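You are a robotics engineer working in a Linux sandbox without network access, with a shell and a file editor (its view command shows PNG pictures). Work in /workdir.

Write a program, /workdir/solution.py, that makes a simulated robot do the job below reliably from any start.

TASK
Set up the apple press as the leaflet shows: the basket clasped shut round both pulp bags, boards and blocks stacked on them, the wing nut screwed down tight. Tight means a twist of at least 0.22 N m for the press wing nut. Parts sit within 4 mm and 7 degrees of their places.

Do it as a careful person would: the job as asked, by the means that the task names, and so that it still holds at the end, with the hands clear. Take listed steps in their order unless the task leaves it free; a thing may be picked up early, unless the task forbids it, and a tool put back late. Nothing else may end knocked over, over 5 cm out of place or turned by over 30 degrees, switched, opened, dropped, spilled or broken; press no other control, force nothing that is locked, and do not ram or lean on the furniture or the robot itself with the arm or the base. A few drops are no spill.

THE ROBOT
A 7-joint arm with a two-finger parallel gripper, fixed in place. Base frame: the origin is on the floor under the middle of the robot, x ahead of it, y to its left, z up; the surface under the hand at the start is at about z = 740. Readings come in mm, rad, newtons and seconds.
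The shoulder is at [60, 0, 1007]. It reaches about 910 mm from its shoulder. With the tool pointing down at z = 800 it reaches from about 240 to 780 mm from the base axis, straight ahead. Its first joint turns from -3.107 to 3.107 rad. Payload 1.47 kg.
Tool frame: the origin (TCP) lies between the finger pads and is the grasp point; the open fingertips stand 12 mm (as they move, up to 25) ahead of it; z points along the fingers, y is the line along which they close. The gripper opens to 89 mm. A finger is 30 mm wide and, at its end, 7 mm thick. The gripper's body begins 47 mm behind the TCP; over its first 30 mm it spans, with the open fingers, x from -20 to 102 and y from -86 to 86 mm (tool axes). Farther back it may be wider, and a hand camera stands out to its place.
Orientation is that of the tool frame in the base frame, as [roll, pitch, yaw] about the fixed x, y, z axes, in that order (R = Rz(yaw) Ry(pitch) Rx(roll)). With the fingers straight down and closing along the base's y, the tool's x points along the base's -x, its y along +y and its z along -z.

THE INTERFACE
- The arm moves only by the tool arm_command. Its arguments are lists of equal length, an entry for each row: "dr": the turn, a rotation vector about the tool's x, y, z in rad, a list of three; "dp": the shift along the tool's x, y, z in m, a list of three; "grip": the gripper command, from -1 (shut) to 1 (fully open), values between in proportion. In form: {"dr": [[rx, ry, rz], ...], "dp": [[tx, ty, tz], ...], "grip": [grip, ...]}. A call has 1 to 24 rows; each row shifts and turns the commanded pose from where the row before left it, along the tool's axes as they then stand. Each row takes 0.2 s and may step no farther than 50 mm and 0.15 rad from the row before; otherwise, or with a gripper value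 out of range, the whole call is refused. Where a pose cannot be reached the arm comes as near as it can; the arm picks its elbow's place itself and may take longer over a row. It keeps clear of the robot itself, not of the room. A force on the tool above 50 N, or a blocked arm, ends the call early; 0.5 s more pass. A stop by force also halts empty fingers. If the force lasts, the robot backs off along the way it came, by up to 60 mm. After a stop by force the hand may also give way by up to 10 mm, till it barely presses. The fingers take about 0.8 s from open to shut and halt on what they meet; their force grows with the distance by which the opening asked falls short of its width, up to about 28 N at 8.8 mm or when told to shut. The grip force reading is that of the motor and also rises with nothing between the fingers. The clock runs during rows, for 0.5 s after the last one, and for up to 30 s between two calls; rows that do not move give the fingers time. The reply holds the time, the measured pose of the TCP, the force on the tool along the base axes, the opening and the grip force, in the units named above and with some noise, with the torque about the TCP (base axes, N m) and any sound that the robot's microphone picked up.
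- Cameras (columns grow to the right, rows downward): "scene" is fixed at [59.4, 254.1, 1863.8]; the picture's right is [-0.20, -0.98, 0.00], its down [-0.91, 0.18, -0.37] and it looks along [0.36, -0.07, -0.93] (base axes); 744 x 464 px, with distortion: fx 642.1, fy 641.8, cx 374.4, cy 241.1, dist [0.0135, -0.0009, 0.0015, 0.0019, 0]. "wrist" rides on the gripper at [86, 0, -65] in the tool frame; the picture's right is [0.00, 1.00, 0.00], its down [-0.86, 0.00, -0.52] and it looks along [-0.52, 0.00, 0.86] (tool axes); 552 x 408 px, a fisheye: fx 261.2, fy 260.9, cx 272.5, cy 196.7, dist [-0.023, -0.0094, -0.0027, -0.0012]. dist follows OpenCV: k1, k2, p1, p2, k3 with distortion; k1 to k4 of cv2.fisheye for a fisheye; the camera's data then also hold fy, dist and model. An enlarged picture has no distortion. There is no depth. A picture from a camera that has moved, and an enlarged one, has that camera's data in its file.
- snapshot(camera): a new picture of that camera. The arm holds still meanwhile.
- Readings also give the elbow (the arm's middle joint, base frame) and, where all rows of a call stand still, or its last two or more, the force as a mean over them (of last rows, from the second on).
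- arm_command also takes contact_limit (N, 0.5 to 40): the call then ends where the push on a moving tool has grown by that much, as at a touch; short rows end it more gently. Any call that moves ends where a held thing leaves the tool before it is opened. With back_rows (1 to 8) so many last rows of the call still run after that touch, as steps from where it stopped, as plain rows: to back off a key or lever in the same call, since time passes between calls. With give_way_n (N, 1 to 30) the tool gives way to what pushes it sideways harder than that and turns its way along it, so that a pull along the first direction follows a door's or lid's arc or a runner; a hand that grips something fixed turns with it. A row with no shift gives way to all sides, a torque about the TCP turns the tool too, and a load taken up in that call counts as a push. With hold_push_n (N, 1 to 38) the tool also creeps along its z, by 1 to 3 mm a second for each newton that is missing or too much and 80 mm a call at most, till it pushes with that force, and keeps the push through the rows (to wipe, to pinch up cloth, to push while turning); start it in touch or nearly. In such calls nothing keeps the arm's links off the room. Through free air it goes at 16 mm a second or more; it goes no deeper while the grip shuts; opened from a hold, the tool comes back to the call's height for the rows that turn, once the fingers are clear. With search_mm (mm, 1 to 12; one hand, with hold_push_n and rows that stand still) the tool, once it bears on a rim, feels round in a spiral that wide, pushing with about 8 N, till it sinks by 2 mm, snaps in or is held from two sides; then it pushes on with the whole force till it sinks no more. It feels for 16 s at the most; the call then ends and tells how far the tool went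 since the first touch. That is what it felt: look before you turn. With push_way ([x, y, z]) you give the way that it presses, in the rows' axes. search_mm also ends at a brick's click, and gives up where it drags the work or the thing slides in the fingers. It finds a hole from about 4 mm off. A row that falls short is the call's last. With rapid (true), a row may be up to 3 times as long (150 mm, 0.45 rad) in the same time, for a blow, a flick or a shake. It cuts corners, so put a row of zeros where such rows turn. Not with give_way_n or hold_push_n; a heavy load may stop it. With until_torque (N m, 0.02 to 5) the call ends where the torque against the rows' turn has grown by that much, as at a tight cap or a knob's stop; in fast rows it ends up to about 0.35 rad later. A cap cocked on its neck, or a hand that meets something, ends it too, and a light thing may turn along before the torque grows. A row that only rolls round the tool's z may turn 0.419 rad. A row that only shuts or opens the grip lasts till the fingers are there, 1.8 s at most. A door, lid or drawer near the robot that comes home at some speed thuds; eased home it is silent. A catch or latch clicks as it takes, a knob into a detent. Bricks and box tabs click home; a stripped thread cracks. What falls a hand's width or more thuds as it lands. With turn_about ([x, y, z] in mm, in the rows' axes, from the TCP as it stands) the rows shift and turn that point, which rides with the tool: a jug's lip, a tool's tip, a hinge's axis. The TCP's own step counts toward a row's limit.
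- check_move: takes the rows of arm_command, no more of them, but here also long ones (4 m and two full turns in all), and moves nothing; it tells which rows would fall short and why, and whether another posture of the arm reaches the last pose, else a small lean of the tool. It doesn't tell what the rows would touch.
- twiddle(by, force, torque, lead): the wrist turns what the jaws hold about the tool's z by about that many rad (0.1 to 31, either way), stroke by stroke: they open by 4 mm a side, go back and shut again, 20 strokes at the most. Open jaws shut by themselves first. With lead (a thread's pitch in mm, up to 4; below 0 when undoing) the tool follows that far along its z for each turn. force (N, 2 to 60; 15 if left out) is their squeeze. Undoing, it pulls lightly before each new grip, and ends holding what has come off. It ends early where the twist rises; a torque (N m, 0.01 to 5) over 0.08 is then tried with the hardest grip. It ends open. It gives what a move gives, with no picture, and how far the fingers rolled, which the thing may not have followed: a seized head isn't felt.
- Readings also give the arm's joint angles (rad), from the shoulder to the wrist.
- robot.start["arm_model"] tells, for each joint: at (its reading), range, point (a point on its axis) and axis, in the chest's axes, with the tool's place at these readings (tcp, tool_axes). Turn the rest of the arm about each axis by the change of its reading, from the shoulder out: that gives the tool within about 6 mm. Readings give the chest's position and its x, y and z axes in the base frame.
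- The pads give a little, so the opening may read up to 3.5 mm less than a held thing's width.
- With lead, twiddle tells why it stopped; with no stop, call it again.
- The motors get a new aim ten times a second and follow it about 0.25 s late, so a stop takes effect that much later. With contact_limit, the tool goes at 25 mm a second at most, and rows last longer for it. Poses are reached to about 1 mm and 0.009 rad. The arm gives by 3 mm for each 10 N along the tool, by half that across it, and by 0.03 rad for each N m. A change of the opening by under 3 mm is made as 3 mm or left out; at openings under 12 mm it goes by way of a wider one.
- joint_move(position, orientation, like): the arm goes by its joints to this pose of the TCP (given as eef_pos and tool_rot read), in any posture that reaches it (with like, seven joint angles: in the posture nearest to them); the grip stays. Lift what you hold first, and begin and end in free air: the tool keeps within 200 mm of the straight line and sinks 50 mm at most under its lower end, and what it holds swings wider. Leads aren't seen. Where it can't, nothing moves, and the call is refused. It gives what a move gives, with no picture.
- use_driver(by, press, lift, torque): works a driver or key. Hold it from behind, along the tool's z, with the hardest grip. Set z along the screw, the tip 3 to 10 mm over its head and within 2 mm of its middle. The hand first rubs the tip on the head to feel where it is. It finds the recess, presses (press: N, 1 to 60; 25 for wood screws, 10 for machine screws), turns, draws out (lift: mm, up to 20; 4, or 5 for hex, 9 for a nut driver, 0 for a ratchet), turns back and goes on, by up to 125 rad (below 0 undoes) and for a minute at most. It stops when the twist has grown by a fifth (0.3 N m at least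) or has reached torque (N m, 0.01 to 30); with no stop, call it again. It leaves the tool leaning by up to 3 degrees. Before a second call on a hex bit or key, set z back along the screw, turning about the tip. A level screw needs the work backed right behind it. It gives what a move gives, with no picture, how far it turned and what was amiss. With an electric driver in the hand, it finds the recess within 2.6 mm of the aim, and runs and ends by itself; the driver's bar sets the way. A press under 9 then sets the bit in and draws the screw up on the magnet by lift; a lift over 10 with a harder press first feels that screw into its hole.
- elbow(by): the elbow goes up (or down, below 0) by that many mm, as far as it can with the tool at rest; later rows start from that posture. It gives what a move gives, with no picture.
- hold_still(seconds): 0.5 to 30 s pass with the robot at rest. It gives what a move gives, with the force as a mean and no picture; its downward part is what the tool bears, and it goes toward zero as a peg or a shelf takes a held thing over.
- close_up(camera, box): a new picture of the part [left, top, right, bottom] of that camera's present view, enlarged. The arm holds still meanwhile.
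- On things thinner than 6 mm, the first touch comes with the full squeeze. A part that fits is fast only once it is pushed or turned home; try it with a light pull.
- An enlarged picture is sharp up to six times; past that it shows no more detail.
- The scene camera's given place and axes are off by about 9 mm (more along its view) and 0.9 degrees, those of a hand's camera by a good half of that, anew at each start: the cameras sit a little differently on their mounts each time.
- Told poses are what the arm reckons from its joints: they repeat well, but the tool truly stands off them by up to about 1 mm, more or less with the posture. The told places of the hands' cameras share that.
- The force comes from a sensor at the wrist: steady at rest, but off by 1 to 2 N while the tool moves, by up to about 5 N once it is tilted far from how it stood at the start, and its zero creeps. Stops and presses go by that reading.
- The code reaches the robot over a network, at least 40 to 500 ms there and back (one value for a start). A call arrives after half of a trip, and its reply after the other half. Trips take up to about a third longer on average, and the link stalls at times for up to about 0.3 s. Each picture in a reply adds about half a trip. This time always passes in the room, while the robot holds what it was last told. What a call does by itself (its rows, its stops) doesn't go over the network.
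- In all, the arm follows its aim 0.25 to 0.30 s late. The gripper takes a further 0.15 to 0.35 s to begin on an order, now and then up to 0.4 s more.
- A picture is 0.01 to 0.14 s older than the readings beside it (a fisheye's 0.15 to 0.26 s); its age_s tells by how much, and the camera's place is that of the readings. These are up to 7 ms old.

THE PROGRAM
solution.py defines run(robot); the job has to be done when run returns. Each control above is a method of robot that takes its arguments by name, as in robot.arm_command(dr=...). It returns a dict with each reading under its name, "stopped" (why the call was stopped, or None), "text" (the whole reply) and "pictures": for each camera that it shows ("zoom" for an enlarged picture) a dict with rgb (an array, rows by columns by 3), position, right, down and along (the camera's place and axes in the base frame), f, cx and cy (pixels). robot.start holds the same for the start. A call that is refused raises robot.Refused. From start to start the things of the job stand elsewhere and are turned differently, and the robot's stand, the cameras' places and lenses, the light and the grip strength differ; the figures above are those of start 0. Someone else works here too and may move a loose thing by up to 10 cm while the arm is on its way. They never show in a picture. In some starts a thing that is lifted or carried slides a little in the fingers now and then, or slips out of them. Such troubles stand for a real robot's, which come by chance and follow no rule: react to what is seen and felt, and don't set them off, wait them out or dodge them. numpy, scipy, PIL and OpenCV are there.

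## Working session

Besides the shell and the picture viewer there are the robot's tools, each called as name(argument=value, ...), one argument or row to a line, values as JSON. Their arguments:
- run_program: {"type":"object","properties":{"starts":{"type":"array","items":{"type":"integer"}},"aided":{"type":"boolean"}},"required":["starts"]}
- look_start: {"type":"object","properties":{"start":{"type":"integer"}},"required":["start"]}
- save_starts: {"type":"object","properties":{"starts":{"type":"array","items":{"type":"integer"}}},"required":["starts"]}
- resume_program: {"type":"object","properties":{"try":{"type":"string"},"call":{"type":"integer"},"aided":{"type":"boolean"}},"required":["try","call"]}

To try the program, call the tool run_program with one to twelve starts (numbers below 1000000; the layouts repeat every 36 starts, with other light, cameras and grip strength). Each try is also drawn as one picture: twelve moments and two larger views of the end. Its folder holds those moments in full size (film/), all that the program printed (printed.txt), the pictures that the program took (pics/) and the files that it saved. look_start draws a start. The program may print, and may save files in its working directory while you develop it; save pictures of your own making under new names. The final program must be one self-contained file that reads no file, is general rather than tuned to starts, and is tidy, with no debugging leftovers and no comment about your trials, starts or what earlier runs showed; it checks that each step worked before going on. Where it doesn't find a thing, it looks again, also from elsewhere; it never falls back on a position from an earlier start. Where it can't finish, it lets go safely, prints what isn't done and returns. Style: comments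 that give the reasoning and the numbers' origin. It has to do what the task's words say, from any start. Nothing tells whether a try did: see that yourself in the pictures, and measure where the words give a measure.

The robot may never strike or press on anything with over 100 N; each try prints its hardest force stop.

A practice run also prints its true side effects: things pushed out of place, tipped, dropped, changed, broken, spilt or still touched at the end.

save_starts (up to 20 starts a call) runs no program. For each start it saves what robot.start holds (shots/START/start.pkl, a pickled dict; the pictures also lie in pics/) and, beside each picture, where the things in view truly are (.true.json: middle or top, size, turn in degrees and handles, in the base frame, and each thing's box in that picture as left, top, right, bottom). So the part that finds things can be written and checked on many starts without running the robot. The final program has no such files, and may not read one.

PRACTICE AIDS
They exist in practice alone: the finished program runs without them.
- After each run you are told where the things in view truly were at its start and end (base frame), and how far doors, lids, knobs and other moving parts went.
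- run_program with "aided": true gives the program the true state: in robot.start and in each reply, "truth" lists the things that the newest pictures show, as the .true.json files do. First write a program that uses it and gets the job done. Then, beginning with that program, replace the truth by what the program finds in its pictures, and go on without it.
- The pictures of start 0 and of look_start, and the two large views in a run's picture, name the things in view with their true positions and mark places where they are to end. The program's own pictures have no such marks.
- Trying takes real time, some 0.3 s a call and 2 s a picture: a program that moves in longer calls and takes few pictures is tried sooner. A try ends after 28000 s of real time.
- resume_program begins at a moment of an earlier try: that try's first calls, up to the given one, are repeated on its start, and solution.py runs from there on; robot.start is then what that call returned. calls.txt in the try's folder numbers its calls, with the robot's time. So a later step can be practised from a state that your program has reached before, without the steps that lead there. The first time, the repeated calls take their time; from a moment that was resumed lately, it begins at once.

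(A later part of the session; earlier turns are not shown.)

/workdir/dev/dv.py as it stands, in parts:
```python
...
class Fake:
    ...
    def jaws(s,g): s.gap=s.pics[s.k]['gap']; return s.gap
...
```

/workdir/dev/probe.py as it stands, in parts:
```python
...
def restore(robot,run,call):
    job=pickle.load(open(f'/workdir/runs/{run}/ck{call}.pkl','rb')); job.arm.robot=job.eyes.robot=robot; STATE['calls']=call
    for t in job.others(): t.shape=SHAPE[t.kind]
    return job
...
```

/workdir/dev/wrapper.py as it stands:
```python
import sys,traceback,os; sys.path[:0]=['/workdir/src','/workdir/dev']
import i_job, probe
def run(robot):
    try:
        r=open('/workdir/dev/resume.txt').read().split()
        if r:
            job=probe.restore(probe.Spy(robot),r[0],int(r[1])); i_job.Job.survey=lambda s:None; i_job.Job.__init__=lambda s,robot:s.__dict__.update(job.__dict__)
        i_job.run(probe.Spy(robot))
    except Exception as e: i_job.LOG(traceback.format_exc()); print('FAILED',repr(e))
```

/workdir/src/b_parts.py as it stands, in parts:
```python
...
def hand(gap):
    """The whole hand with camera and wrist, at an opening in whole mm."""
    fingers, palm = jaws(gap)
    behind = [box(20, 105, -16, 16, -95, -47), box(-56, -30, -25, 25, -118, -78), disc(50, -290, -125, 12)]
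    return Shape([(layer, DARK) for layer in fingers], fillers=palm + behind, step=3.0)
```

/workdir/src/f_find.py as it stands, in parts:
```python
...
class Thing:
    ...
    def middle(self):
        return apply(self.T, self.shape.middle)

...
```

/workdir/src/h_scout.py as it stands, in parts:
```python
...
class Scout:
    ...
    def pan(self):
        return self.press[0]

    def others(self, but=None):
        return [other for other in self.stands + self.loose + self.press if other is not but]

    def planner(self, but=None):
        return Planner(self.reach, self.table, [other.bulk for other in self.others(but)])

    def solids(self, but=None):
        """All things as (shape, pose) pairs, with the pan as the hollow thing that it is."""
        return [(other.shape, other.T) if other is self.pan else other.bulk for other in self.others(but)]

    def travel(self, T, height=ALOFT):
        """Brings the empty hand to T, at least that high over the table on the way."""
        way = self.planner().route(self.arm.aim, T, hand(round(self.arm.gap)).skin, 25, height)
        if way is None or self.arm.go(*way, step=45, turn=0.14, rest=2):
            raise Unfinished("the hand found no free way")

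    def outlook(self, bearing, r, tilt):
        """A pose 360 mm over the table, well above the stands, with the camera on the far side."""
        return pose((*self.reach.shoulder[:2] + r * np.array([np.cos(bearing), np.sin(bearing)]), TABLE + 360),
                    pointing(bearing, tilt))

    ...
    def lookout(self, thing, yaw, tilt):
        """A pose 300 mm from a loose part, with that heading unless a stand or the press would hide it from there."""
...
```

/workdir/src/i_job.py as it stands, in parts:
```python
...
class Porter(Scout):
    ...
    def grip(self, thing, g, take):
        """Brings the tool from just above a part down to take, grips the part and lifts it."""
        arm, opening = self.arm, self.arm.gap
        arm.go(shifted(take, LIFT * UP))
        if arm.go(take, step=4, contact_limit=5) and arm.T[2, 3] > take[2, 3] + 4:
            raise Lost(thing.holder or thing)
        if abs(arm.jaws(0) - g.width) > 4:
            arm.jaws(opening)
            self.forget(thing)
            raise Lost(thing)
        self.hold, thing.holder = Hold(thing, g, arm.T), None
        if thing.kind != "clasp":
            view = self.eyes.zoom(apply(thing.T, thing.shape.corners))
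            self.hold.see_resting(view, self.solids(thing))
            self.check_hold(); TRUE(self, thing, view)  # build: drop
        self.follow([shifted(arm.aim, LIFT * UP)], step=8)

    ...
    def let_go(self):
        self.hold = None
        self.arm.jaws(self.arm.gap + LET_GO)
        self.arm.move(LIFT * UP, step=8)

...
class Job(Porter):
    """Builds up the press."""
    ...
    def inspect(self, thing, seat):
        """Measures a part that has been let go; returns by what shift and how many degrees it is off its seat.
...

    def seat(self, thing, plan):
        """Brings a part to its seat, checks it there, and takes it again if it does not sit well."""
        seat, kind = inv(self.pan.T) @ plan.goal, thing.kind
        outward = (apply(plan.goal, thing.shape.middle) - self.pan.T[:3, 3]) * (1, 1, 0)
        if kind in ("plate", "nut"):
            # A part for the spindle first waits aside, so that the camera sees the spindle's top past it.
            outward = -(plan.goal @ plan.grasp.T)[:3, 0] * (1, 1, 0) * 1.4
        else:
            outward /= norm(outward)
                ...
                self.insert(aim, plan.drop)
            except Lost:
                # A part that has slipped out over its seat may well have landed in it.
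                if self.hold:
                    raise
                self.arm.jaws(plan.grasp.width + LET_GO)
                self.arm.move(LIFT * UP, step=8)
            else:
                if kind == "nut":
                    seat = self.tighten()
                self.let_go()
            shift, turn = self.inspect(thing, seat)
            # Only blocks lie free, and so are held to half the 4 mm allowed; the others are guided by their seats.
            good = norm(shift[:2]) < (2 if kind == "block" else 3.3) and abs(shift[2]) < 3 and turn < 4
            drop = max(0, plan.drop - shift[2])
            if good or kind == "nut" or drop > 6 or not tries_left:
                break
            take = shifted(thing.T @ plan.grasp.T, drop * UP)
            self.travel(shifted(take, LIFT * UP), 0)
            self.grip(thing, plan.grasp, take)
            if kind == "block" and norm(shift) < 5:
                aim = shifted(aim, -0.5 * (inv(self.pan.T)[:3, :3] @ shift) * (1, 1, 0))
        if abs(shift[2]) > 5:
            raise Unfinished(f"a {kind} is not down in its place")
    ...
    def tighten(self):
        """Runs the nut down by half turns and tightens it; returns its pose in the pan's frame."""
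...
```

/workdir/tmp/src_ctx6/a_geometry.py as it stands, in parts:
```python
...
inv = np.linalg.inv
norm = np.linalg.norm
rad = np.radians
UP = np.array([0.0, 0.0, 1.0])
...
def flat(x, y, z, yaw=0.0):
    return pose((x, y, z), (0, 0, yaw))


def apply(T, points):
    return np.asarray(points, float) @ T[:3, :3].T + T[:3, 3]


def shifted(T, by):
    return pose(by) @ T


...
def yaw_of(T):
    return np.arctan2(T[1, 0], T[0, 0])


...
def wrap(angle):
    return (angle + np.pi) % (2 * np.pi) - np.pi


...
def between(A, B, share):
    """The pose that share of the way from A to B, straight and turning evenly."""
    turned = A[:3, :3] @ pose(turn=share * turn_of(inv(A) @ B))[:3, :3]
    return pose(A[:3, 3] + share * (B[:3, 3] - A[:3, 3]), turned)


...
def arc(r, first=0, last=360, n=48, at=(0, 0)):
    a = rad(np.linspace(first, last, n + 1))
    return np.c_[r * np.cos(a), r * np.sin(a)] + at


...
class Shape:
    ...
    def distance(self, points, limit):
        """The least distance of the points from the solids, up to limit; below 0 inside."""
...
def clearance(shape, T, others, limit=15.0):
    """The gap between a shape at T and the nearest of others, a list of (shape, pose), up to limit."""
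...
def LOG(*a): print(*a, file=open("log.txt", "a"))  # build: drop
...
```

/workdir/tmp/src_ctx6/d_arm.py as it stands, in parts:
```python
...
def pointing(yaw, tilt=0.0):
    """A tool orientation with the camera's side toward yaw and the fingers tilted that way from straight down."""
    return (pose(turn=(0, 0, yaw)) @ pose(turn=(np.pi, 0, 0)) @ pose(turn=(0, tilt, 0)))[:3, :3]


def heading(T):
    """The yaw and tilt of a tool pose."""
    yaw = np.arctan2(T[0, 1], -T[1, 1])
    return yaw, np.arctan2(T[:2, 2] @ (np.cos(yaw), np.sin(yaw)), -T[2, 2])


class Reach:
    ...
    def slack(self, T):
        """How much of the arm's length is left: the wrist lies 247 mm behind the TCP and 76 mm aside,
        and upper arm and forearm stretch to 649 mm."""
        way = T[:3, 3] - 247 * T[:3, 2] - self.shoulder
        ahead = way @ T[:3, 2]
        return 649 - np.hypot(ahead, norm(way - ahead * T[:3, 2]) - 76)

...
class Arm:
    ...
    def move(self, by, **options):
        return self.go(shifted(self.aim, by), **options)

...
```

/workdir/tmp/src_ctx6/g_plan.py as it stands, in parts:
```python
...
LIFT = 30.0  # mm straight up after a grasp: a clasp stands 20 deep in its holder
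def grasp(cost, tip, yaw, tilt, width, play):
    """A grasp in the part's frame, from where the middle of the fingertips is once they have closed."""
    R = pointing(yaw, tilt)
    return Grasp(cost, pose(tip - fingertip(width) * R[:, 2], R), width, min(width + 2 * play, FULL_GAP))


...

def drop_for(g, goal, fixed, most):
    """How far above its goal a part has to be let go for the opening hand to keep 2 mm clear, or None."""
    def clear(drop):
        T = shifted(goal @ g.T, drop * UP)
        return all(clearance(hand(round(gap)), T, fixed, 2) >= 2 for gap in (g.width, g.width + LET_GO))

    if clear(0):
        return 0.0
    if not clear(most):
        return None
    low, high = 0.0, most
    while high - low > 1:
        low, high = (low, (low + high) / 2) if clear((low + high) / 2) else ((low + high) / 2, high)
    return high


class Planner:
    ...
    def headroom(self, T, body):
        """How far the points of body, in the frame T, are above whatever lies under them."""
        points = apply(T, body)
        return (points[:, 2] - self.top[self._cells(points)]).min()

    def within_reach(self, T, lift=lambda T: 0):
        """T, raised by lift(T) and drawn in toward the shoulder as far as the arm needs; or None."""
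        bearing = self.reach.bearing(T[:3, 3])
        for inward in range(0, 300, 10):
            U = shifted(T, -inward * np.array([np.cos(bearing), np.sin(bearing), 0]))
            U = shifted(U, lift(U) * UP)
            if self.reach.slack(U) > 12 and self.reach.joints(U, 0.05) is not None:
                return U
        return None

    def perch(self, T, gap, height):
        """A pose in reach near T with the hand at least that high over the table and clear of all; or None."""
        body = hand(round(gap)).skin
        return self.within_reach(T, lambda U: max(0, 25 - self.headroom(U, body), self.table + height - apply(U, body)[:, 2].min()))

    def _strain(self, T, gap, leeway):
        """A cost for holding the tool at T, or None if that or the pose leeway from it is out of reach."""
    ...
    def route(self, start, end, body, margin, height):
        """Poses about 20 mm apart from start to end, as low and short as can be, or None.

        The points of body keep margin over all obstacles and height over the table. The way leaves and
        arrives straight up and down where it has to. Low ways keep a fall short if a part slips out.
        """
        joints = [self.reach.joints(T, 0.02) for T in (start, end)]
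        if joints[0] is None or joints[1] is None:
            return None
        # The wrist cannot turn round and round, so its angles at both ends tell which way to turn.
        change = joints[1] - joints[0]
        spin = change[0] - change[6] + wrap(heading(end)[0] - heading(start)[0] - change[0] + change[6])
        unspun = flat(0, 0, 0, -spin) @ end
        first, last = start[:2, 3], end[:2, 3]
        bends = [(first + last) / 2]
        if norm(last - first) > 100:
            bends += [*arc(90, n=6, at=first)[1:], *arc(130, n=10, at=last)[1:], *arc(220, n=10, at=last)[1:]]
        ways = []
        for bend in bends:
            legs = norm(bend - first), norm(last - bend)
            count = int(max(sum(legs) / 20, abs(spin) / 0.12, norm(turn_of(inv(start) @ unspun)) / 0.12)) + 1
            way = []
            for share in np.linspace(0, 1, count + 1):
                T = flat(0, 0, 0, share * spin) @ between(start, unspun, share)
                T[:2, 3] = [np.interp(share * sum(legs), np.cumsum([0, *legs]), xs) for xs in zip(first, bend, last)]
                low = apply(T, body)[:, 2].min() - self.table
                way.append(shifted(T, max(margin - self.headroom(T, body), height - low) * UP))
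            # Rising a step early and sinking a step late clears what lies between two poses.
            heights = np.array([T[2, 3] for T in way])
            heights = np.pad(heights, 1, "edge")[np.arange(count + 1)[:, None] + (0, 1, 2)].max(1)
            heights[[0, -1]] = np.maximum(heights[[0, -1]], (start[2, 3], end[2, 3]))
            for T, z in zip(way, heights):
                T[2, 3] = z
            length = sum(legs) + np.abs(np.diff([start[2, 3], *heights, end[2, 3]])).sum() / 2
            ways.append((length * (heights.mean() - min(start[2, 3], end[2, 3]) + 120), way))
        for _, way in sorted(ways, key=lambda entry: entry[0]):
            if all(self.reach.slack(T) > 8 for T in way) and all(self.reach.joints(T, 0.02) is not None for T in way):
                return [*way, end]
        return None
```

```bash
cd /workdir; cp dev/wrapper.py solution.py; python - <<'E'
def sub(f,a,b,n=1):
    s=open(f).read(); assert s.count(a)==n,(f,a,s.count(a)); open(f,'w').write(s.replace(a,b))
G='src/g_plan.py'
sub(G,'''def drop_for(''','''def presses(x):
    """Ways to set the lower corner of the shut fingertips on a bag's top, at x and over its centre of gravity."""
    return [grasp(0, (x, 27, HEIGHT["bag"] + 4) + pointing(yaw, tilt) @ (11 * np.sign(tilt), 0, 4), yaw, tilt, 0, 0)
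            for yaw in rad(np.arange(0, 360, 30)) for tilt in rad([12, -12, 24, -24, 36])]


def drop_for(''')
sub(G,'''    def within_reach(self, T, lift=lambda T: 0):''','''    def _rise(self, T, body, margin, height):
        """How far T has to rise for body to be margin over all obstacles and height over the table."""
        return max(margin - self.headroom(T, body), self.table + height - apply(T, body)[:, 2].min())

    def _room(self, T, body):
        """The true gap between the points of body and the obstacles, up to 8 mm."""
        return min(shape.distance(apply(inv(U) @ T, body), 8) for shape, U in self.obstacles)

    def _reaches(self, way):
        return all(self.reach.slack(T) > 8 for T in way) and all(self.reach.joints(T, 0.02) is not None for T in way)

    def within_reach(self, T, lift=lambda T: 0):''')
sub(G,'''        return self.within_reach(T, lambda U: max(0, 25 - self.headroom(U, body), self.table + height - apply(U, body)[:, 2].min()))
''','''        return self.within_reach(T, lambda U: max(0, self._rise(U, body, 25, height)))
''')
sub(G,'''        The points of body keep margin over all obstacles and height over the table. The way leaves and
        arrives straight up and down where it has to. Low ways keep a fall short if a part slips out.
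        """
        joints = [self.reach.joints(T, 0.02) for T in (start, end)]
        if joints[0] is None or joints[1] is None:
            return None
''','''        The points of body keep margin over all obstacles and height over the table, except on leaving
        and arriving. Low ways keep a fall short if a part slips out.
        """
        for first in itertools.islice(self._exits(start, body, margin, height), 3):
            for last in itertools.islice(self._exits(end, body, margin, height), 3):
                way = self._arch(first, last, body, margin, height)
                if way:
                    return [first, *way, last, end]
        return None

    def _exits(self, T, body, margin, height):
        """High enough poses that a free, straight line joins to T: right above it or, where a stand
        overhangs or the arm is at full stretch, more and more aslant."""
        room = self._room(T, body) - 0.5
        for aside in [(0, 0), *(spot for r in (40, 80, 130, 190, 260) for spot in arc(r, n=12)[1:])]:
            U = shifted(T, (*aside, 0))
            U = shifted(U, max(0, self._rise(U, body, margin, height)) * UP)
            line = [between(T, U, share) for share in np.linspace(1, 0, int(norm(U - T) / 8) + 1, endpoint=False)]
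            if self._reaches(line[::4]) and all(self._room(V, body) >= min(room, 7 if any(aside) else 1) for V in line):
                yield U

    def _arch(self, start, end, body, margin, height):
        """The best of some ways with one bend between two poses that are high enough, or None."""
        joints = [self.reach.joints(T, 0.02) for T in (start, end)]
''')
sub(G,'''                low = apply(T, body)[:, 2].min() - self.table
                way.append(shifted(T, max(margin - self.headroom(T, body), height - low) * UP))
''','''                way.append(shifted(T, self._rise(T, body, margin, height) * UP))
''')
sub(G,'''        for _, way in sorted(ways, key=lambda entry: entry[0]):
            if all(self.reach.slack(T) > 8 for T in way) and all(self.reach.joints(T, 0.02) is not None for T in way):
                return [*way, end]
        return None
''','''        return next((way for _, way in sorted(ways, key=lambda entry: entry[0]) if self._reaches(way)), None)
''')
J='src/i_job.py'
sub(J,'''        if abs(arm.jaws(0) - g.width) > 4:
            arm.jaws(opening)''','''        # A part that is taken askew may stay so, and then holds the jaws farther apart.
        if not g.width - 4 < arm.jaws(0) < max(g.width + 4, g.opening - 10):
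            arm.jaws(opening)''')
sub(J,'''                if kind == "nut":
                    seat = self.tighten()
                self.let_go()
            shift, turn = self.inspect(thing, seat)
''','''                if kind == "nut":
                    seat = self.tighten()
                elif kind == "bag":
                    # A bag swings toward the off-centre grip as it leaves it, so it starts from the other side.
                    self.arm.move(-2.5 * np.sign(plan.grasp.T[0, 3]) * plan.goal[:3, 0], step=1, contact_limit=2)
                self.let_go()
            shift, turn = self.centre(thing, seat) if kind == "bag" else self.inspect(thing, seat)
''')
sub(J,'''    def seat(self, thing, plan):''','''    def centre(self, bag, seat):
        """Inspects a bag and, since no finger fits beside it, slides it along the seam by a fingertip on its top."""
        shift, turn = self.inspect(bag, seat)
        for _ in range(4):
            along = bag.T[:3, 0]
            off = shift @ along
            # Bag and arm give by 3 mm before it slides. Pressing behind its middle keeps it from tipping.
            drag = -(off + 3 * np.sign(off)) * along
            plan = abs(off) > 1.8 and abs(shift[2]) < 3 and self.planner(bag).plan(
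                bag, presses(10 * np.sign(off)), [shifted(bag.T, drag)], LIFT * UP, self.solids(bag), 0)
            if not plan:
                break
            LOG("  nudge", round(off, 1), np.degrees(heading(bag.T @ plan.grasp.T)))  # build: drop
            self.arm.jaws(0)
            self.travel(shifted(bag.T @ plan.grasp.T, LIFT * UP), 0)
            if self.arm.move(-(LIFT + 5) * UP, step=2, contact_limit=2):
                # 4 mm deeper make about 5 N, with which the fingertip holds better than the pan's floor.
                self.arm.go(shifted(self.arm.aim, -4 * UP), shifted(self.arm.aim, drag - 4 * UP), step=1, rest=2)
            self.arm.move(LIFT * UP, step=8)
            self.arm.jaws(HEIGHT["bag"] / 2)
            shift, turn = self.inspect(bag, seat)
        return shift, turn

    def seat(self, thing, plan):''')
E
cat > dev/t19.py <<'E'
from dv import *
import i_job,probe,ov
from i_job import *
for m in list(sys.modules.values()):
    if getattr(m,'__file__',None) and '/workdir/src' in m.__file__: m.LOG=lambda *a:None
job=probe.restore(None,'025_start8',146)
bag=min([t for t in job.loose if t.kind=='bag'],key=lambda t:norm(t.middle[:2]-(564,589)))
p=min([p for s in job.steps[2][1] if (p:=job.plan(bag,s))],key=lambda p:p.cost); take=bag.T@p.grasp.T; job.arm.gap=57
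L=job.lookout(bag,*heading(take)); t0=time.time()
for a,b,h in ((L,shifted(take,30*UP),0),(shifted(take,30*UP),job.outlook(0,350,.5),280),(job.arm.aim,L,235)):
    w=job.planner().route(a,b,hand(57).skin,25,h); print(len(w),a[:3,3],w[0][:3,3],w[1][:3,3],w[-3][:3,3],w[-2][:3,3],b[:3,3],round(time.time()-t0,1))
from g_plan import presses
for run,c in (('025_start23',160),('025_start9',None),('024_start15',None),('021_start0',None),('024_start8',None)):
    import glob,re
    cs=sorted(int(re.findall(r'ck(\d+)',f)[0]) for f in glob.glob(f'/workdir/runs/{run}/ck*.pkl'))
    for c in cs:
        job=probe.restore(None,run,c)
        if [t.kind for t in job.press].count('bag')==2: break
    for bag in [t for t in job.press if t.kind=='bag']:
        for s in (1,-1):
            p=job.planner(bag).plan(bag,presses(10*s),[shifted(bag.T,-s*8*bag.T[:3,0])],LIFT*UP,job.solids(bag),0)
            print(run,s,p and (round(p.cost,1).item(),np.degrees(heading(p.grasp.T))),end=' | ')
    print()
E
cd dev; OMP_NUM_THREADS=1 python t19.py
```

```text
6 [486.7 593.3 998.8] [486.7 593.3 998.8] [486.7 593.3 998.8] [525.7 601.  877.3] [525.7 601.  877.3] [525.7 601.  862.9] 0.0
33 [525.7 601.  862.9] [ 505.7  566.4 1043.8] [ 505.7  566.4 1043.8] [ 410.     0.1 1100. ] [ 410.     0.1 1100. ] [ 410.     0.1 1100. ] 1.2
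26 [ 561.2  167.  1025. ] [ 561.2  167.  1025. ] [ 561.2  167.  1025. ] [486.7 593.3 998.8] [486.7 593.3 998.8] [486.7 593.3 998.8] 2.2
025_start23 1 None | 025_start23 -1 None | 025_start23 1 None | 025_start23 -1 None | 
025_start9 1 None | 025_start9 -1 None | 025_start9 1 None | 025_start9 -1 None | 
024_start15 1 None | 024_start15 -1 (2.1, array([-120.,   36.])) | 024_start15 1 None | 024_start15 -1 None | 
021_start0 1 (2.1, array([-150.,   36.])) | 021_start0 -1 (2.4, array([-150.,   36.])) | 021_start0 1 None | 021_start0 -1 None | 
024_start8 1 None | 024_start8 -1 (2.0, array([-30.,  36.])) | 024_start8 1 None | 024_start8 -1 None | 
```

```bash
cd /workdir/dev; cat > t20.py <<'E'
from dv import *
import i_job,probe,ov,glob,re
from i_job import *
from g_plan import presses
run='025_start23'
for c in sorted(int(re.findall(r'ck(\d+)',f)[0]) for f in glob.glob(f'/workdir/runs/{run}/ck*.pkl')):
    job=probe.restore(None,run,c)
    if [t.kind for t in job.press].count('bag')==2: break
bag=job.press[-1]; bag.T=job.pan.T@flat(0,0,42,0 if abs(wrap(yaw_of(bag.T)-yaw_of(job.pan.T)))<1 else np.pi)
for g in presses(10)[:35]:
    T=bag.T@g.T; cl={}
    for o in job.others(bag): 
        c=clearance(hand(0),T,[o.bulk],9)
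        if c<9: cl[o.kind]=round(float(c),1)
    print(np.degrees(heading(g.T)).round(),cl,round(clearance(hand(0),T,[bag.bulk],9),1))
E
OMP_NUM_THREADS=1 python t20.py
```

```text
[ 0. 12.] {'pan': -14.6, 'basket': 4.5} -0.7
[  0. -12.] {'pan': -11.1} -0.7
[ 0. 24.] {'pan': -13.2, 'basket': 6.5} -0.5
[  0. -24.] {'pan': -0.7} -0.8
[ 0. 36.] {'pan': -7.3} -0.6
[30. 12.] {'pan': -12.1, 'basket': 0.9} -0.7
[ 30. -12.] {'pan': -2.1} -0.7
[30. 24.] {'pan': -18.1, 'basket': 4.4} -0.5
[ 30. -24.] {'pan': 3.6} -0.8
[30. 36.] {'pan': -12.0, 'basket': 7.8} -0.6
[60. 12.] {'pan': -5.6, 'basket': 1.0} -0.7
[ 60. -12.] {'pan': -2.8} -0.7
[60. 24.] {'pan': -17.0, 'basket': 4.3} -0.5
[ 60. -24.] {'pan': -1.6} -0.8
[60. 36.] {'pan': -16.4, 'basket': 7.8} -0.6
[90. 12.] {'pan': -7.4, 'basket': 0.9} -0.7
[ 90. -12.] {'pan': -2.5} -0.7
[90. 24.] {'pan': -17.6, 'basket': 4.2} -0.5
[ 90. -24.] {'pan': -1.8} -0.8
[90. 36.] {'pan': -15.9, 'basket': 7.9} -0.6
[120.  12.] {'pan': -14.6, 'basket': 2.3} -0.7
[120. -12.] {'pan': -4.9} -0.7
[120.  24.] {'pan': -16.6, 'basket': 4.6} -0.5
[120. -24.] {'pan': 3.4} -0.8
[120.  36.] {'pan': -12.5, 'basket': 8.7} -0.6
[150.  12.] {'pan': -14.0, 'basket': 6.3} -0.7
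[150. -12.] {'pan': -12.0} -0.7
[150.  24.] {'pan': -10.8, 'basket': 7.7} -0.5
[150. -24.] {'pan': -4.3} -0.8
[150.  36.] {'pan': -4.4} -0.6
[180.  12.] {'pan': -11.1} -0.7
[180. -12.] {'pan': -15.1, 'basket': 4.5} -0.7
[180.  24.] {'pan': -1.5} -0.5
[180. -24.] {'pan': -13.2, 'basket': 6.5} -0.8
[180.  36.] {'pan': 5.0} -0.6
```

```bash
cd /workdir; sed -i 's/for tilt in rad(\[12, -12, 24, -24, 36\])\]/for tilt in rad([24, -24, 32, -32, 40, -40, 48])]/' src/g_plan.py; cd dev; OMP_NUM_THREADS=1 python t19.py | tail -5 | sed 's/0[0-9]*_start[0-9]*//g; s/array//g'
```

```text
 1 (3.7, ([-30.,  48.])) |  -1 (4.7, ([-30.,  48.])) |  1 None |  -1 None | 
 1 (4.9, ([-150.,   48.])) |  -1 None |  1 None |  -1 None | 
 1 (2.3, ([-30.,  48.])) |  -1 (1.8, ([ 0., 40.])) |  1 None |  -1 None | 
 1 (1.5, ([180.,  40.])) |  -1 (1.8, ([-150.,   40.])) |  1 (3.0, ([-30.,  48.])) |  -1 (2.4, ([ 0., 48.])) | 
 1 (1.8, ([-150.,   40.])) |  -1 (1.5, ([ 0., 40.])) |  1 (2.7, ([180.,  48.])) |  -1 (2.7, ([ 0., 48.])) | 
```

```bash
cd /workdir/dev; cat > t20.py <<'E'
from dv import *
import i_job,probe,ov,glob,re
from i_job import *
from g_plan import presses
run='025_start23'
for c in sorted(int(re.findall(r'ck(\d+)',f)[0]) for f in glob.glob(f'/workdir/runs/{run}/ck*.pkl')):
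    job=probe.restore(None,run,c)
    if [t.kind for t in job.press].count('bag')==2: break
bag=job.press[-1]; pl=job.planner(bag); print(np.degrees(yaw_of(bag.T)),bag.middle,(inv(job.pan.T)@bag.T)[:3,3])
for g in presses(10):
    T=bag.T@g.T; cl={}
    for o in job.others(bag): 
        c=[clearance(hand(0),shifted(T,u),[o.bulk],9) for u in (0*UP,20*UP,-8*bag.T[:3,0])]
        if min(c)<9: cl[o.kind]=np.round(c)
    if all(v.min()>-2 for v in cl.values()): print(np.degrees(heading(g.T)).round(),cl,pl._strain(T,0,30*UP))
E
OMP_NUM_THREADS=1 python t20.py | sed 's/array//g'
```

```text
87.30511925518661 [521.  -12.1 828.3] [ 1.6 -1.6 42.6]
[  0. -32.] {'pan': ([ 3.,  3., -1.])} 1.0330765120460994
[  0. -40.] {'pan': ([4., 4., 3.])} 1.583202767548206
[ 30. -24.] {'pan': ([ 0.,  0., -1.])} 0.5660626179704966
[ 30. -32.] {'pan': ([0., 0., 1.])} 0.9885704816979686
[ 30. -40.] {'pan': ([1., 1., 3.])} 1.528039386450867
[120. -24.] {'pan': ([ 0.,  0., -1.])} 0.4539493316466135
[120. -32.] {'pan': ([4., 4., 0.])} 0.8383503530420775
[120. -40.] {'pan': ([4., 4., 2.])} 1.394301245388017
[150. -40.] {'pan': ([-0., -0.,  2.])} 1.324896049140866
[150.  48.] {'pan': ([ 5.,  5., -1.])} 1.0589953923844866
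[180.  32.] {'pan': ([ 3.,  3., -1.])} 0.3443588373486998
[180.  40.] {'pan': ([4., 4., 3.])} 0.527734255849402
[180.  48.] {'pan': ([6., 6., 3.])} 0.7500929055780328
[-150.   24.] {'pan': ([ 0.,  0., -1.])} 0.18868753932349885
[-150.   32.] {'pan': ([0., 0., 1.])} 0.3295234938993227
[-150.   40.] {'pan': ([1., 1., 3.])} 0.5093464621502888
[-150.   48.] {'pan': ([2., 2., 4.])} 0.7281408895971074
[-120.   48.] {'pan': ([ 3.,  3., -1.])} 0.6994810331441981
[-60.  24.] {'pan': ([-0.,  0., -1.])} 0.15131644388220444
[-60.  32.] {'pan': ([4., 4., 0.])} 0.2794501176806925
[-60.  40.] {'pan': ([4., 4., 2.])} 0.49953426871271406
[-60.  48.] {'pan': ([5., 5., 4.])} 0.6526872426928446
[-30.  40.] {'pan': ([-0., -0.,  2.])} 0.44163201638028843
[-30.  48.] {'pan': ([4., 4., 3.])} 0.6467060489117759
```

```bash
cd /workdir; sed -i 's/grasp(0, (x, 27, HEIGHT\["bag"\] + 4)/grasp(0, (x, 32, HEIGHT["bag"] + 4)/; s/at x and over its centre of gravity/at x and well clear of the spindle/' src/g_plan.py; sed -i 's/presses(10 \* np.sign(off))/presses(12 * np.sign(off))/' src/i_job.py; sed -i 's/presses(10\*s)/presses(12*s)/' dev/t19.py; cd dev; OMP_NUM_THREADS=1 python t19.py | tail -5 | sed 's/0[0-9]*_start[0-9]*//g; s/array//g'
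```

```text
 1 (1.6, ([180.,  48.])) |  -1 (1.1, ([ 0., 32.])) |  1 (1.2, ([-60.,  32.])) |  -1 (1.8, ([-30.,  32.])) | 
 1 (1.3, ([180.,  40.])) |  -1 (1.8, ([ 0., 48.])) |  1 (1.6, ([-150.,   40.])) |  -1 (1.2, ([-120.,   32.])) | 
 1 (1.4, ([-150.,   32.])) |  -1 (1.1, ([-120.,   24.])) |  1 (1.5, ([-150.,   32.])) |  -1 (1.4, ([ 0., 40.])) | 
 1 (1.3, ([-150.,   32.])) |  -1 (1.5, ([ 0., 40.])) |  1 (1.5, ([-150.,   40.])) |  -1 (1.1, ([-120.,   32.])) | 
 1 (1.2, ([-150.,   32.])) |  -1 (1.0, ([-120.,   24.])) |  1 (1.4, ([-150.,   32.])) |  -1 (1.5, ([ 0., 40.])) | 
```

```bash
cd /workdir; sed -i '/self.arm.jaws(HEIGHT\["bag"\] \/ 2)/d' src/i_job.py
cat solution.py | head -3
```

```text
import sys,traceback,os; sys.path[:0]=['/workdir/src','/workdir/dev']
import i_job, probe
def run(robot):
```

run_program(
  starts=[8,18,23,1],
  aided=true,
)

```text
start 8: the program ran to its end; ended at 15 s after 7 calls; force stops 0; side effects: none; picture: runs/029_start8/film.png
truly, at the start (base frame, mm): press pan middle [551.0, 100.0, 847.0], turned -90.0 degrees; basket half middle [318.0, 104.0, 787.0], turned 160.0 degrees; steel clasp middle [570.0, -312.0, 769.0], turned -83.0 degrees; apple pulp bag middle [425.0, 658.0, 784.0], turned 10.0 degrees; half-moon board middle [413.0, 256.0, 747.0], turned -155.0 degrees; basket half middle [629.0, 345.0, 787.0], turned -95.0 degrees; steel clasp middle [576.0, -361.0, 769.0], turned -83.0 degrees; apple pulp bag middle [562.0, 589.0, 784.0], turned -21.0 degrees; half-moon board middle [402.0, 488.0, 747.0], turned 166.0 degrees; press block middle [508.0, -43.0, 750.0], turned -26.0 degrees; press block middle [495.0, -285.0, 750.0], turned 58.0 degrees; press block middle [609.0, -108.0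, 750.0], turned -32.0 degrees; press block middle [470.0, -138.0, 750.0], turned 68.0 degrees; thrust plate middle [381.0, -74.0, 748.0], turned -69.0 degrees; press wing nut middle [416.0, -359.0, 752.0], turned 92.0 degrees
truly, at the end (base frame, mm): press pan middle [551.0, 100.0, 847.0], turned -90.0 degrees; basket half middle [318.0, 104.0, 787.0], turned 160.0 degrees; steel clasp middle [570.0, -312.0, 769.0], turned -83.0 degrees; apple pulp bag middle [425.0, 658.0, 784.0], turned 10.0 degrees; half-moon board middle [413.0, 256.0, 747.0], turned -155.0 degrees; basket half middle [629.0, 345.0, 787.0], turned -95.0 degrees; steel clasp middle [576.0, -361.0, 769.0], turned -83.0 degrees; apple pulp bag middle [562.0, 589.0, 784.0], turned -21.0 degrees; half-moon board middle [402.0, 488.0, 747.0], turned 166.0 degrees; press block middle [508.0, -43.0, 750.0], turned -26.0 degrees; press block middle [495.0, -285.0, 750.0], turned 58.0 degrees; press block middle [609.0, -108.0, 750.0], turned -32.0 degrees; press block middle [470.0, -138.0, 750.0], turned 68.0 degrees; thrust plate middle [381.0, -74.0, 748.0], turned -69.0 degrees; press wing nut middle [416.0, -359.0, 752.0], turned 92.0 degrees; leaflet middle [771.0, -160.0, 873.0], turned 90.0 degrees
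FAILED ValueError('min() iterable argument is empty')

start 18: the program ran to its end; ended at 14 s after 7 calls; force stops 0; side effects: none; picture: runs/029_start18/film.png
truly, at the start (base frame, mm): press pan middle [533.0, 140.0, 847.0], turned 167.0 degrees; basket half middle [465.0, 414.0, 787.0], turned -78.0 degrees; steel clasp middle [617.0, -164.0, 769.0], turned -112.0 degrees; apple pulp bag middle [613.0, 571.0, 784.0], turned -85.0 degrees; half-moon board middle [331.0, 307.0, 747.0], turned 61.0 degrees; basket half middle [595.0, 383.0, 787.0], turned -84.0 degrees; steel clasp middle [598.0, -211.0, 769.0], turned -112.0 degrees; apple pulp bag middle [512.0, 568.0, 784.0], turned -43.0 degrees; half-moon board middle [386.0, 587.0, 747.0], turned -65.0 degrees; press block middle [317.0, 26.0, 750.0], turned 104.0 degrees; press block middle [360.0, -91.0, 750.0], turned -131.0 degrees; press block middle [579.0, -60.0, 750.0], turned -147.0 degrees; press block middle [548.0, -348.0, 750.0], turned 81.0 degrees; thrust plate middle [472.0, -47.0, 748.0], turned 20.0 degrees; press wing nut middle [439.0, -184.0, 752.0], turned -13.0 degrees; clasp holder middle [608.0, -186.0, 752.0], turned -112.0 degrees
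truly, at the end (base frame, mm): press pan middle [533.0, 140.0, 847.0], turned 167.0 degrees; basket half middle [465.0, 414.0, 787.0], turned -78.0 degrees; steel clasp middle [617.0, -164.0, 769.0], turned -112.0 degrees; apple pulp bag middle [613.0, 571.0, 784.0], turned -85.0 degrees; half-moon board middle [331.0, 307.0, 747.0], turned 61.0 degrees; basket half middle [595.0, 383.0, 787.0], turned -84.0 degrees; steel clasp middle [598.0, -211.0, 769.0], turned -112.0 degrees; apple pulp bag middle [512.0, 568.0, 784.0], turned -43.0 degrees; half-moon board middle [386.0, 587.0, 747.0], turned -65.0 degrees; press block middle [317.0, 26.0, 750.0], turned 104.0 degrees; press block middle [360.0, -91.0, 750.0], turned -131.0 degrees; press block middle [579.0, -60.0, 750.0], turned -147.0 degrees; press block middle [548.0, -348.0, 750.0], turned 81.0 degrees; thrust plate middle [472.0, -47.0, 748.0], turned 20.0 degrees; press wing nut middle [439.0, -184.0, 752.0], turned -13.0 degrees; leaflet middle [771.0, -110.0, 873.0], turned 90.0 degrees
FAILED ValueError('min() iterable argument is empty')

start 23: the program ran to its end; ended at 14 s after 7 calls; force stops 0; side effects: none; picture: runs/029_start23/film.png
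truly, at the start (base frame, mm): press pan middle [540.0, -16.0, 847.0], turned -94.0 degrees; basket half middle [435.0, 215.0, 787.0], turned -87.0 degrees; steel clasp middle [577.0, -353.0, 769.0], turned -102.0 degrees; apple pulp bag middle [468.0, 511.0, 784.0], turned 164.0 degrees; half-moon board middle [306.0, 224.0, 747.0], turned 122.0 degrees; basket half middle [572.0, 374.0, 787.0], turned 137.0 degrees; steel clasp middle [567.0, -402.0, 769.0], turned -102.0 degrees; apple pulp bag middle [558.0, 191.0, 784.0], turned -82.0 degrees; half-moon board middle [368.0, 461.0, 747.0], turned -84.0 degrees; press block middle [643.0, -314.0, 750.0], turned 90.0 degrees; press block middle [331.0, -251.0, 750.0], turned 35.0 degrees; press block middle [583.0, -166.0, 750.0], turned 12.0 degrees; press block middle [560.0, -528.0, 750.0], turned -145.0 degrees; thrust plate middle [354.0, -16.0, 748.0], turned 26.0 degrees; press wing nut middle [396.0, -394.0, 752.0], turned 73.0 degrees; clasp holder middle [572.0, -377.0, 752.0], turned -102.0 degrees
truly, at the end (base frame, mm): press pan middle [540.0, -16.0, 847.0], turned -94.0 degrees; basket half middle [435.0, 215.0, 787.0], turned -87.0 degrees; steel clasp middle [577.0, -353.0, 769.0], turned -102.0 degrees; apple pulp bag middle [468.0, 511.0, 784.0], turned 164.0 degrees; half-moon board middle [306.0, 224.0, 747.0], turned 122.0 degrees; basket half middle [572.0, 374.0, 787.0], turned 137.0 degrees; steel clasp middle [567.0, -402.0, 769.0], turned -102.0 degrees; apple pulp bag middle [558.0, 191.0, 784.0], turned -82.0 degrees; half-moon board middle [368.0, 461.0, 747.0], turned -84.0 degrees; press block middle [643.0, -314.0, 750.0], turned 90.0 degrees; press block middle [331.0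, -251.0, 750.0], turned 35.0 degrees; press block middle [583.0, -166.0, 750.0], turned 12.0 degrees; press block middle [560.0, -528.0, 750.0], turned -145.0 degrees; thrust plate middle [354.0, -16.0, 748.0], turned 26.0 degrees; press wing nut middle [396.0, -394.0, 752.0], turned 73.0 degrees; leaflet middle [794.0, 208.0, 873.0], turned -86.0 degrees
FAILED ValueError('min() iterable argument is empty')

start 1: the program ran to its end; ended at 13 s after 7 calls; force stops 0; side effects: none; picture: runs/029_start1/film.png
truly, at the start (base frame, mm): press pan middle [389.0, 531.0, 847.0], turned -45.0 degrees; basket half middle [189.0, 625.0, 787.0], turned -29.0 degrees; steel clasp middle [615.0, 281.0, 769.0], turned -27.0 degrees; apple pulp bag middle [173.0, 824.0, 784.0], turned 51.0 degrees; half-moon board middle [257.0, 368.0, 747.0], turned -38.0 degrees; basket half middle [248.0, 716.0, 787.0], turned -40.0 degrees; steel clasp middle [660.0, 258.0, 769.0], turned -27.0 degrees; apple pulp bag middle [31.0, 661.0, 784.0], turned 58.0 degrees; half-moon board middle [85.0, 540.0, 747.0], turned 154.0 degrees; press block middle [591.0, 168.0, 750.0], turned -126.0 degrees; press block middle [546.0, 327.0, 750.0], turned -117.0 degrees; press block middle [339.0, 391.0, 750.0], turned -45.0 degrees; press block middle [731.0, 154.0, 750.0], turned 122.0 degrees; thrust plate middle [538.0, 441.0, 748.0], turned 121.0 degrees; press wing nut middle [412.0, 245.0, 752.0], turned 99.0 degrees
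truly, at the end (base frame, mm): press pan middle [389.0, 531.0, 847.0], turned -45.0 degrees; basket half middle [189.0, 625.0, 787.0], turned -29.0 degrees; steel clasp middle [615.0, 281.0, 769.0], turned -27.0 degrees; apple pulp bag middle [173.0, 824.0, 784.0], turned 51.0 degrees; half-moon board middle [257.0, 368.0, 747.0], turned -38.0 degrees; basket half middle [248.0, 716.0, 787.0], turned -40.0 degrees; steel clasp middle [660.0, 258.0, 769.0], turned -27.0 degrees; apple pulp bag middle [31.0, 661.0, 784.0], turned 58.0 degrees; half-moon board middle [85.0, 540.0, 747.0], turned 154.0 degrees; press block middle [591.0, 168.0, 750.0], turned -126.0 degrees; press block middle [546.0, 327.0, 750.0], turned -117.0 degrees; press block middle [339.0, 391.0, 750.0], turned -45.0 degrees; press block middle [731.0, 154.0, 750.0], turned 122.0 degrees; thrust plate middle [538.0, 441.0, 748.0], turned 121.0 degrees; press wing nut middle [412.0, 245.0, 752.0], turned 99.0 degrees
FAILED ValueError('min() iterable argument is empty')
```

```bash
cd /workdir; python - <<'E'
f='src/g_plan.py'; s=open(f).read()
a="        return min(shape.distance(apply(inv(U) @ T, body), 8) for shape, U in self.obstacles)\n"
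assert a in s
open(f,'w').write(s.replace(a,"        return min((shape.distance(apply(inv(U) @ T, body), 8) for shape, U in self.obstacles), default=8)\n"))
E
cat > dev/t21.py <<'E'
from dv import *
import i_job,probe
from i_job import *
job=probe.restore(None,'025_start8',146); job.stands=job.loose=job.press=[]
for h in (0,280): print(len(job.planner().route(job.outlook(0,470,.3),job.outlook(-.7,350,.55),hand(89).skin,25,h)))
E
cd dev; OMP_NUM_THREADS=1 python t21.py
```

```text
42
20
```

run_program(
  starts=[8,18],
  aided=true,
)

```text
start 8: the program ran to its end; ended at 1279 s after 493 calls; force stops 0; side effects: none; picture: runs/030_start8/film.png
truly, at the start (base frame, mm): press pan middle [551.0, 100.0, 847.0], turned -90.0 degrees; basket half middle [318.0, 104.0, 787.0], turned 160.0 degrees; steel clasp middle [570.0, -312.0, 769.0], turned -83.0 degrees; apple pulp bag middle [425.0, 658.0, 784.0], turned 10.0 degrees; half-moon board middle [413.0, 256.0, 747.0], turned -155.0 degrees; basket half middle [629.0, 345.0, 787.0], turned -95.0 degrees; steel clasp middle [576.0, -361.0, 769.0], turned -83.0 degrees; apple pulp bag middle [562.0, 589.0, 784.0], turned -21.0 degrees; half-moon board middle [402.0, 488.0, 747.0], turned 166.0 degrees; press block middle [508.0, -43.0, 750.0], turned -26.0 degrees; press block middle [495.0, -285.0, 750.0], turned 58.0 degrees; press block middle [609.0, -108.0, 750.0], turned -32.0 degrees; press block middle [470.0, -138.0, 750.0], turned 68.0 degrees; thrust plate middle [381.0, -74.0, 748.0], turned -69.0 degrees; press wing nut middle [416.0, -359.0, 752.0], turned 92.0 degrees
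truly, at the end (base frame, mm): press pan middle [551.0, 100.0, 847.0], turned -90.0 degrees; basket half middle [593.0, 100.0, 829.0], turned -90.0 degrees; steel clasp middle [561.0, 171.0, 863.0], turned -91.0 degrees; apple pulp bag middle [591.0, 101.0, 826.0], turned -92.0 degrees; half-moon board middle [529.0, 100.0, 877.0], turned 90.0 degrees; basket half middle [528.0, 100.0, 829.0], turned 90.0 degrees; steel clasp middle [561.0, 28.0, 863.0], turned -90.0 degrees; apple pulp bag middle [530.0, 101.0, 826.0], turned 93.0 degrees; half-moon board middle [592.0, 101.0, 877.0], turned -90.0 degrees; press block middle [561.0, 120.0, 894.0], turned -1.0 degrees; press block middle [539.0, 100.0, 914.0], turned -90.0 degrees; press block middle [561.0, 79.0, 894.0], turned 0.0 degrees; press block middle [583.0, 99.0, 914.0], turned 90.0 degrees; thrust plate middle [561.0, 100.0, 932.0], turned -160.0 degrees; press wing nut middle [560.0, 100.0, 952.0], turned -93.0 degrees
FINAL half(0,2,0,0d) clasp(-1,-1,0,-1d) bag(-1,1,0,-2d) board(0,0,0,0d) half(0,1,0,0d) clasp(0,1,0,0d) board(-1,2,0,0d) block(-1,-1,0,-1d) block(0,0,0,0d) block(0,1,0,0d) block(1,2,0,0d) plate(0,1,0,0d) nut(0,0,0,0d)

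start 18: the program ran to its end; ended at 1540 s after 637 calls; force stops 0; side effects: none; picture: runs/030_start18/film.png
truly, at the start (base frame, mm): press pan middle [533.0, 140.0, 847.0], turned 167.0 degrees; basket half middle [465.0, 414.0, 787.0], turned -78.0 degrees; steel clasp middle [617.0, -164.0, 769.0], turned -112.0 degrees; apple pulp bag middle [613.0, 571.0, 784.0], turned -85.0 degrees; half-moon board middle [331.0, 307.0, 747.0], turned 61.0 degrees; basket half middle [595.0, 383.0, 787.0], turned -84.0 degrees; steel clasp middle [598.0, -211.0, 769.0], turned -112.0 degrees; apple pulp bag middle [512.0, 568.0, 784.0], turned -43.0 degrees; half-moon board middle [386.0, 587.0, 747.0], turned -65.0 degrees; press block middle [317.0, 26.0, 750.0], turned 104.0 degrees; press block middle [360.0, -91.0, 750.0], turned -131.0 degrees; press block middle [579.0, -60.0, 750.0], turned -147.0 degrees; press block middle [548.0, -348.0, 750.0], turned 81.0 degrees; thrust plate middle [472.0, -47.0, 748.0], turned 20.0 degrees; press wing nut middle [439.0, -184.0, 752.0], turned -13.0 degrees; clasp holder middle [608.0, -186.0, 752.0], turned -112.0 degrees
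truly, at the end (base frame, mm): press pan middle [504.0, 215.0, 847.0], turned 171.0 degrees; basket half middle [498.0, 174.0, 829.0], turned 172.0 degrees; steel clasp middle [431.0, 217.0, 863.0], turned 174.0 degrees; apple pulp bag middle [499.0, 178.0, 826.0], turned 174.0 degrees; half-moon board middle [508.0, 237.0, 877.0], turned -8.0 degrees; basket half middle [507.0, 239.0, 829.0], turned -9.0 degrees; steel clasp middle [573.0, 196.0, 863.0], turned -5.0 degrees; apple pulp bag middle [509.0, 239.0, 826.0], turned -9.0 degrees; half-moon board middle [498.0, 174.0, 877.0], turned 172.0 degrees; press block middle [523.0, 203.0, 894.0], turned 81.0 degrees; press block middle [507.0, 227.0, 914.0], turned -10.0 degrees; press block middle [482.0, 209.0, 894.0], turned -99.0 degrees; press block middle [501.0, 185.0, 914.0], turned -9.0 degrees; thrust plate middle [503.0, 206.0, 932.0], turned 10.0 degrees; press wing nut middle [503.0, 206.0, 952.0], turned 119.0 degrees
FINAL half(0,1,0,1d) clasp(0,0,0,3d) bag(-1,-2,0,3d) board(1,1,0,1d) half(-1,2,0,0d) clasp(-1,1,0,4d) bag(1,3,0,0d) board(0,2,0,1d) block(0,0,0,0d) block(1,0,0,-1d) block(0,0,0,0d) block(-2,0,0,0d) plate(0,0,0,0d) nut(0,0,0,0d)
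```

```bash
cd /workdir; cat > dev/ev.py <<'E'
import sys,re
# one line of events per run
for run in sys.argv[1:]:
    out=[]; 
    for l in open(f'/workdir/runs/{run}/log.txt'):
        l=re.sub(r'\s+',' ',l).strip(); nums=[float(x) for x in re.findall(r'-?\d+\.?\d*',l)]
        if l.startswith('== fetch'): out.append('\nFETCH '+l.split()[2])
        elif l.startswith('=='): out.append('\n'*(l.split()[1] in('bag','block','plate') and l.split()[1] not in ''.join(out))+f"|{l.split()[1]}")
        elif l.startswith(('SLIP','LOST')): out.append(' '.join(l.split()[:2]))
        elif l.startswith('nudge'): out.append(f'nudge{nums[0]}')
        elif l.startswith('lowered'): out.append('L' if nums[2]<3.5 else f'RIM{nums[2]:.0f}')
        elif l.startswith('held'): out.append('h' if max(abs(x) for x in nums[:6])<2.5 and nums[6]>.4 else f'H({nums[0]:.0f},{nums[2]:.0f},{nums[4]:.0f}d s{nums[6]})')
        elif l.startswith('seated'): out.append(f"({nums[0]:.0f},{nums[1]:.0f},{nums[2]:.0f},{nums[5]:.0f}d s{nums[6]:.1f})".replace('-0,','0,').replace('-0d','0d'))
        elif l.startswith('sight'):
            if nums[-1]<.35 or nums[-2]<.5: out.append(f'sight c{nums[-2]} s{nums[-1]}')
        elif l.startswith('pan '): out.append('PAN')
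        elif l.startswith('slow'): out.append(f'{nums[1]}')
        elif l.startswith('stroke'): out.append('s')
        elif 'force' in l and 'above' in l or l.startswith(('refused','Traceback')): out.append(l[-70:])
    print(run,' '.join(out).replace('h h','hh').replace(' L ',' ').replace('s s','ss').replace('s s','ss'))
E
python dev/ev.py 030_start8 030_start18; cd dev; python bags.py 030_start8 030_start18 | cut -c1-170
```

```text
030_start8 PAN PAN PAN |basket hh (0,1,-1,0d s0.6) |basket hh (0,0,-1,0d s0.6) |clasp hh (1,-1,0,0d s0.5) |clasp hh (0,1,-1,0d s0.5) 
FETCH bag |bag hh (1,-3,0,2d s0.6) nudge-3.2 (2,2,0,1d s0.6) |bag hh (-1,1,0,-2d s0.6) |board hh (0,0,-1,-1d s0.6) |board hh (0,1,0,0d s0.8) 
|block hh (-1,-1,0,-1d s0.7) |block hh (-1,0,-1,0d s0.8) |block hh (0,0,0,0d s0.6) |block hh (-1,1,-1,0d s0.6) 
|plate hh (-1,0,-1,0d s0.7) |nut hh ssssssssssss 0.12 0.04 0.15 0.09 0.02 0.1 0.09 0.17 0.15 0.22 0.16 0.17 0.24 0.27 0.26 0.26 0.34 (0,-1,-1,1d s0.7)
030_start18 PAN PAN PAN PAN |basket SLIP basket LOST basket |basket hh (0,-1,-1,0d s0.6) |basket H(1,3,2d s0.62) h RIM7 h (-1,0,0,0d s0.5) |clasp hh (0,0,5,1d s0.4) H(-1,2,-1d s0.5) RIM5 h RIM4 h RIM4 h (-2,2,-4,0d s0.4) h (-2,1,1,1d s0.4) |clasp H(2,-0,-3d s0.52) h (-1,0,-1,0d s0.5) 
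FETCH bag |bag hh (-3,-1,0,0d s0.6) nudge-2.5 (1,0,0,-1d s0.6) |bag hh (0,3,2,2d s0.6) |board hh (0,0,0,1d s0.5) |board hh RIM4 h hh (0,0,0,0d s0.6) 
|block H(1,-0,-3d s0.62) H(-1,0,3d s0.76) (-1,-1,1,0d s0.7) |block hh (0,0,1,0d s0.7) |block SLIP block LOST block |block hh (0,0,-1,0d s0.7) |block hh (0,0,0,0d s0.7) 
|plate hh (0,0,-1,0d s0.6) |nut SLIP nut LOST nut |nut hh sssssssssss 0.13 0.01 0.15 0.03 0.1 0.17 0.11 0.21 0.17 0.19 0.23 0.27 0.26 0.3 0.3 0.32 0.34 (0,0,-1,1d s0.7)
030_start8 drop 23.0 tilt 8.0 g [-28.3, 29.4, 97.4] camx 1 before [-3.  0.] 3 0 landing err [ 0.2 -0.3] after [1. 0.] 3 0
030_start8 drop 26.0 tilt 22.0 g [-29.8, 29.7, 95.9] camx 1 before [0. 2.] 0 0 landing err [-1.  -0.7] after [-1.  1.] -2 0
030_start18 drop 22.0 tilt 8.0 g [-28.3, 29.4, 97.4] camx 1 before [-3.4  0.7] 0 0 landing err [ 0.2 -0.4] after [1.2 3.5] 0 0
030_start18 drop 30.0 tilt 38.0 g [35.6, 29.5, 92.7] camx -1 before [-2.3  1.1] 1 1 landing err [-0.9  0.4] after [-0.8 -1.7] 3 0
```

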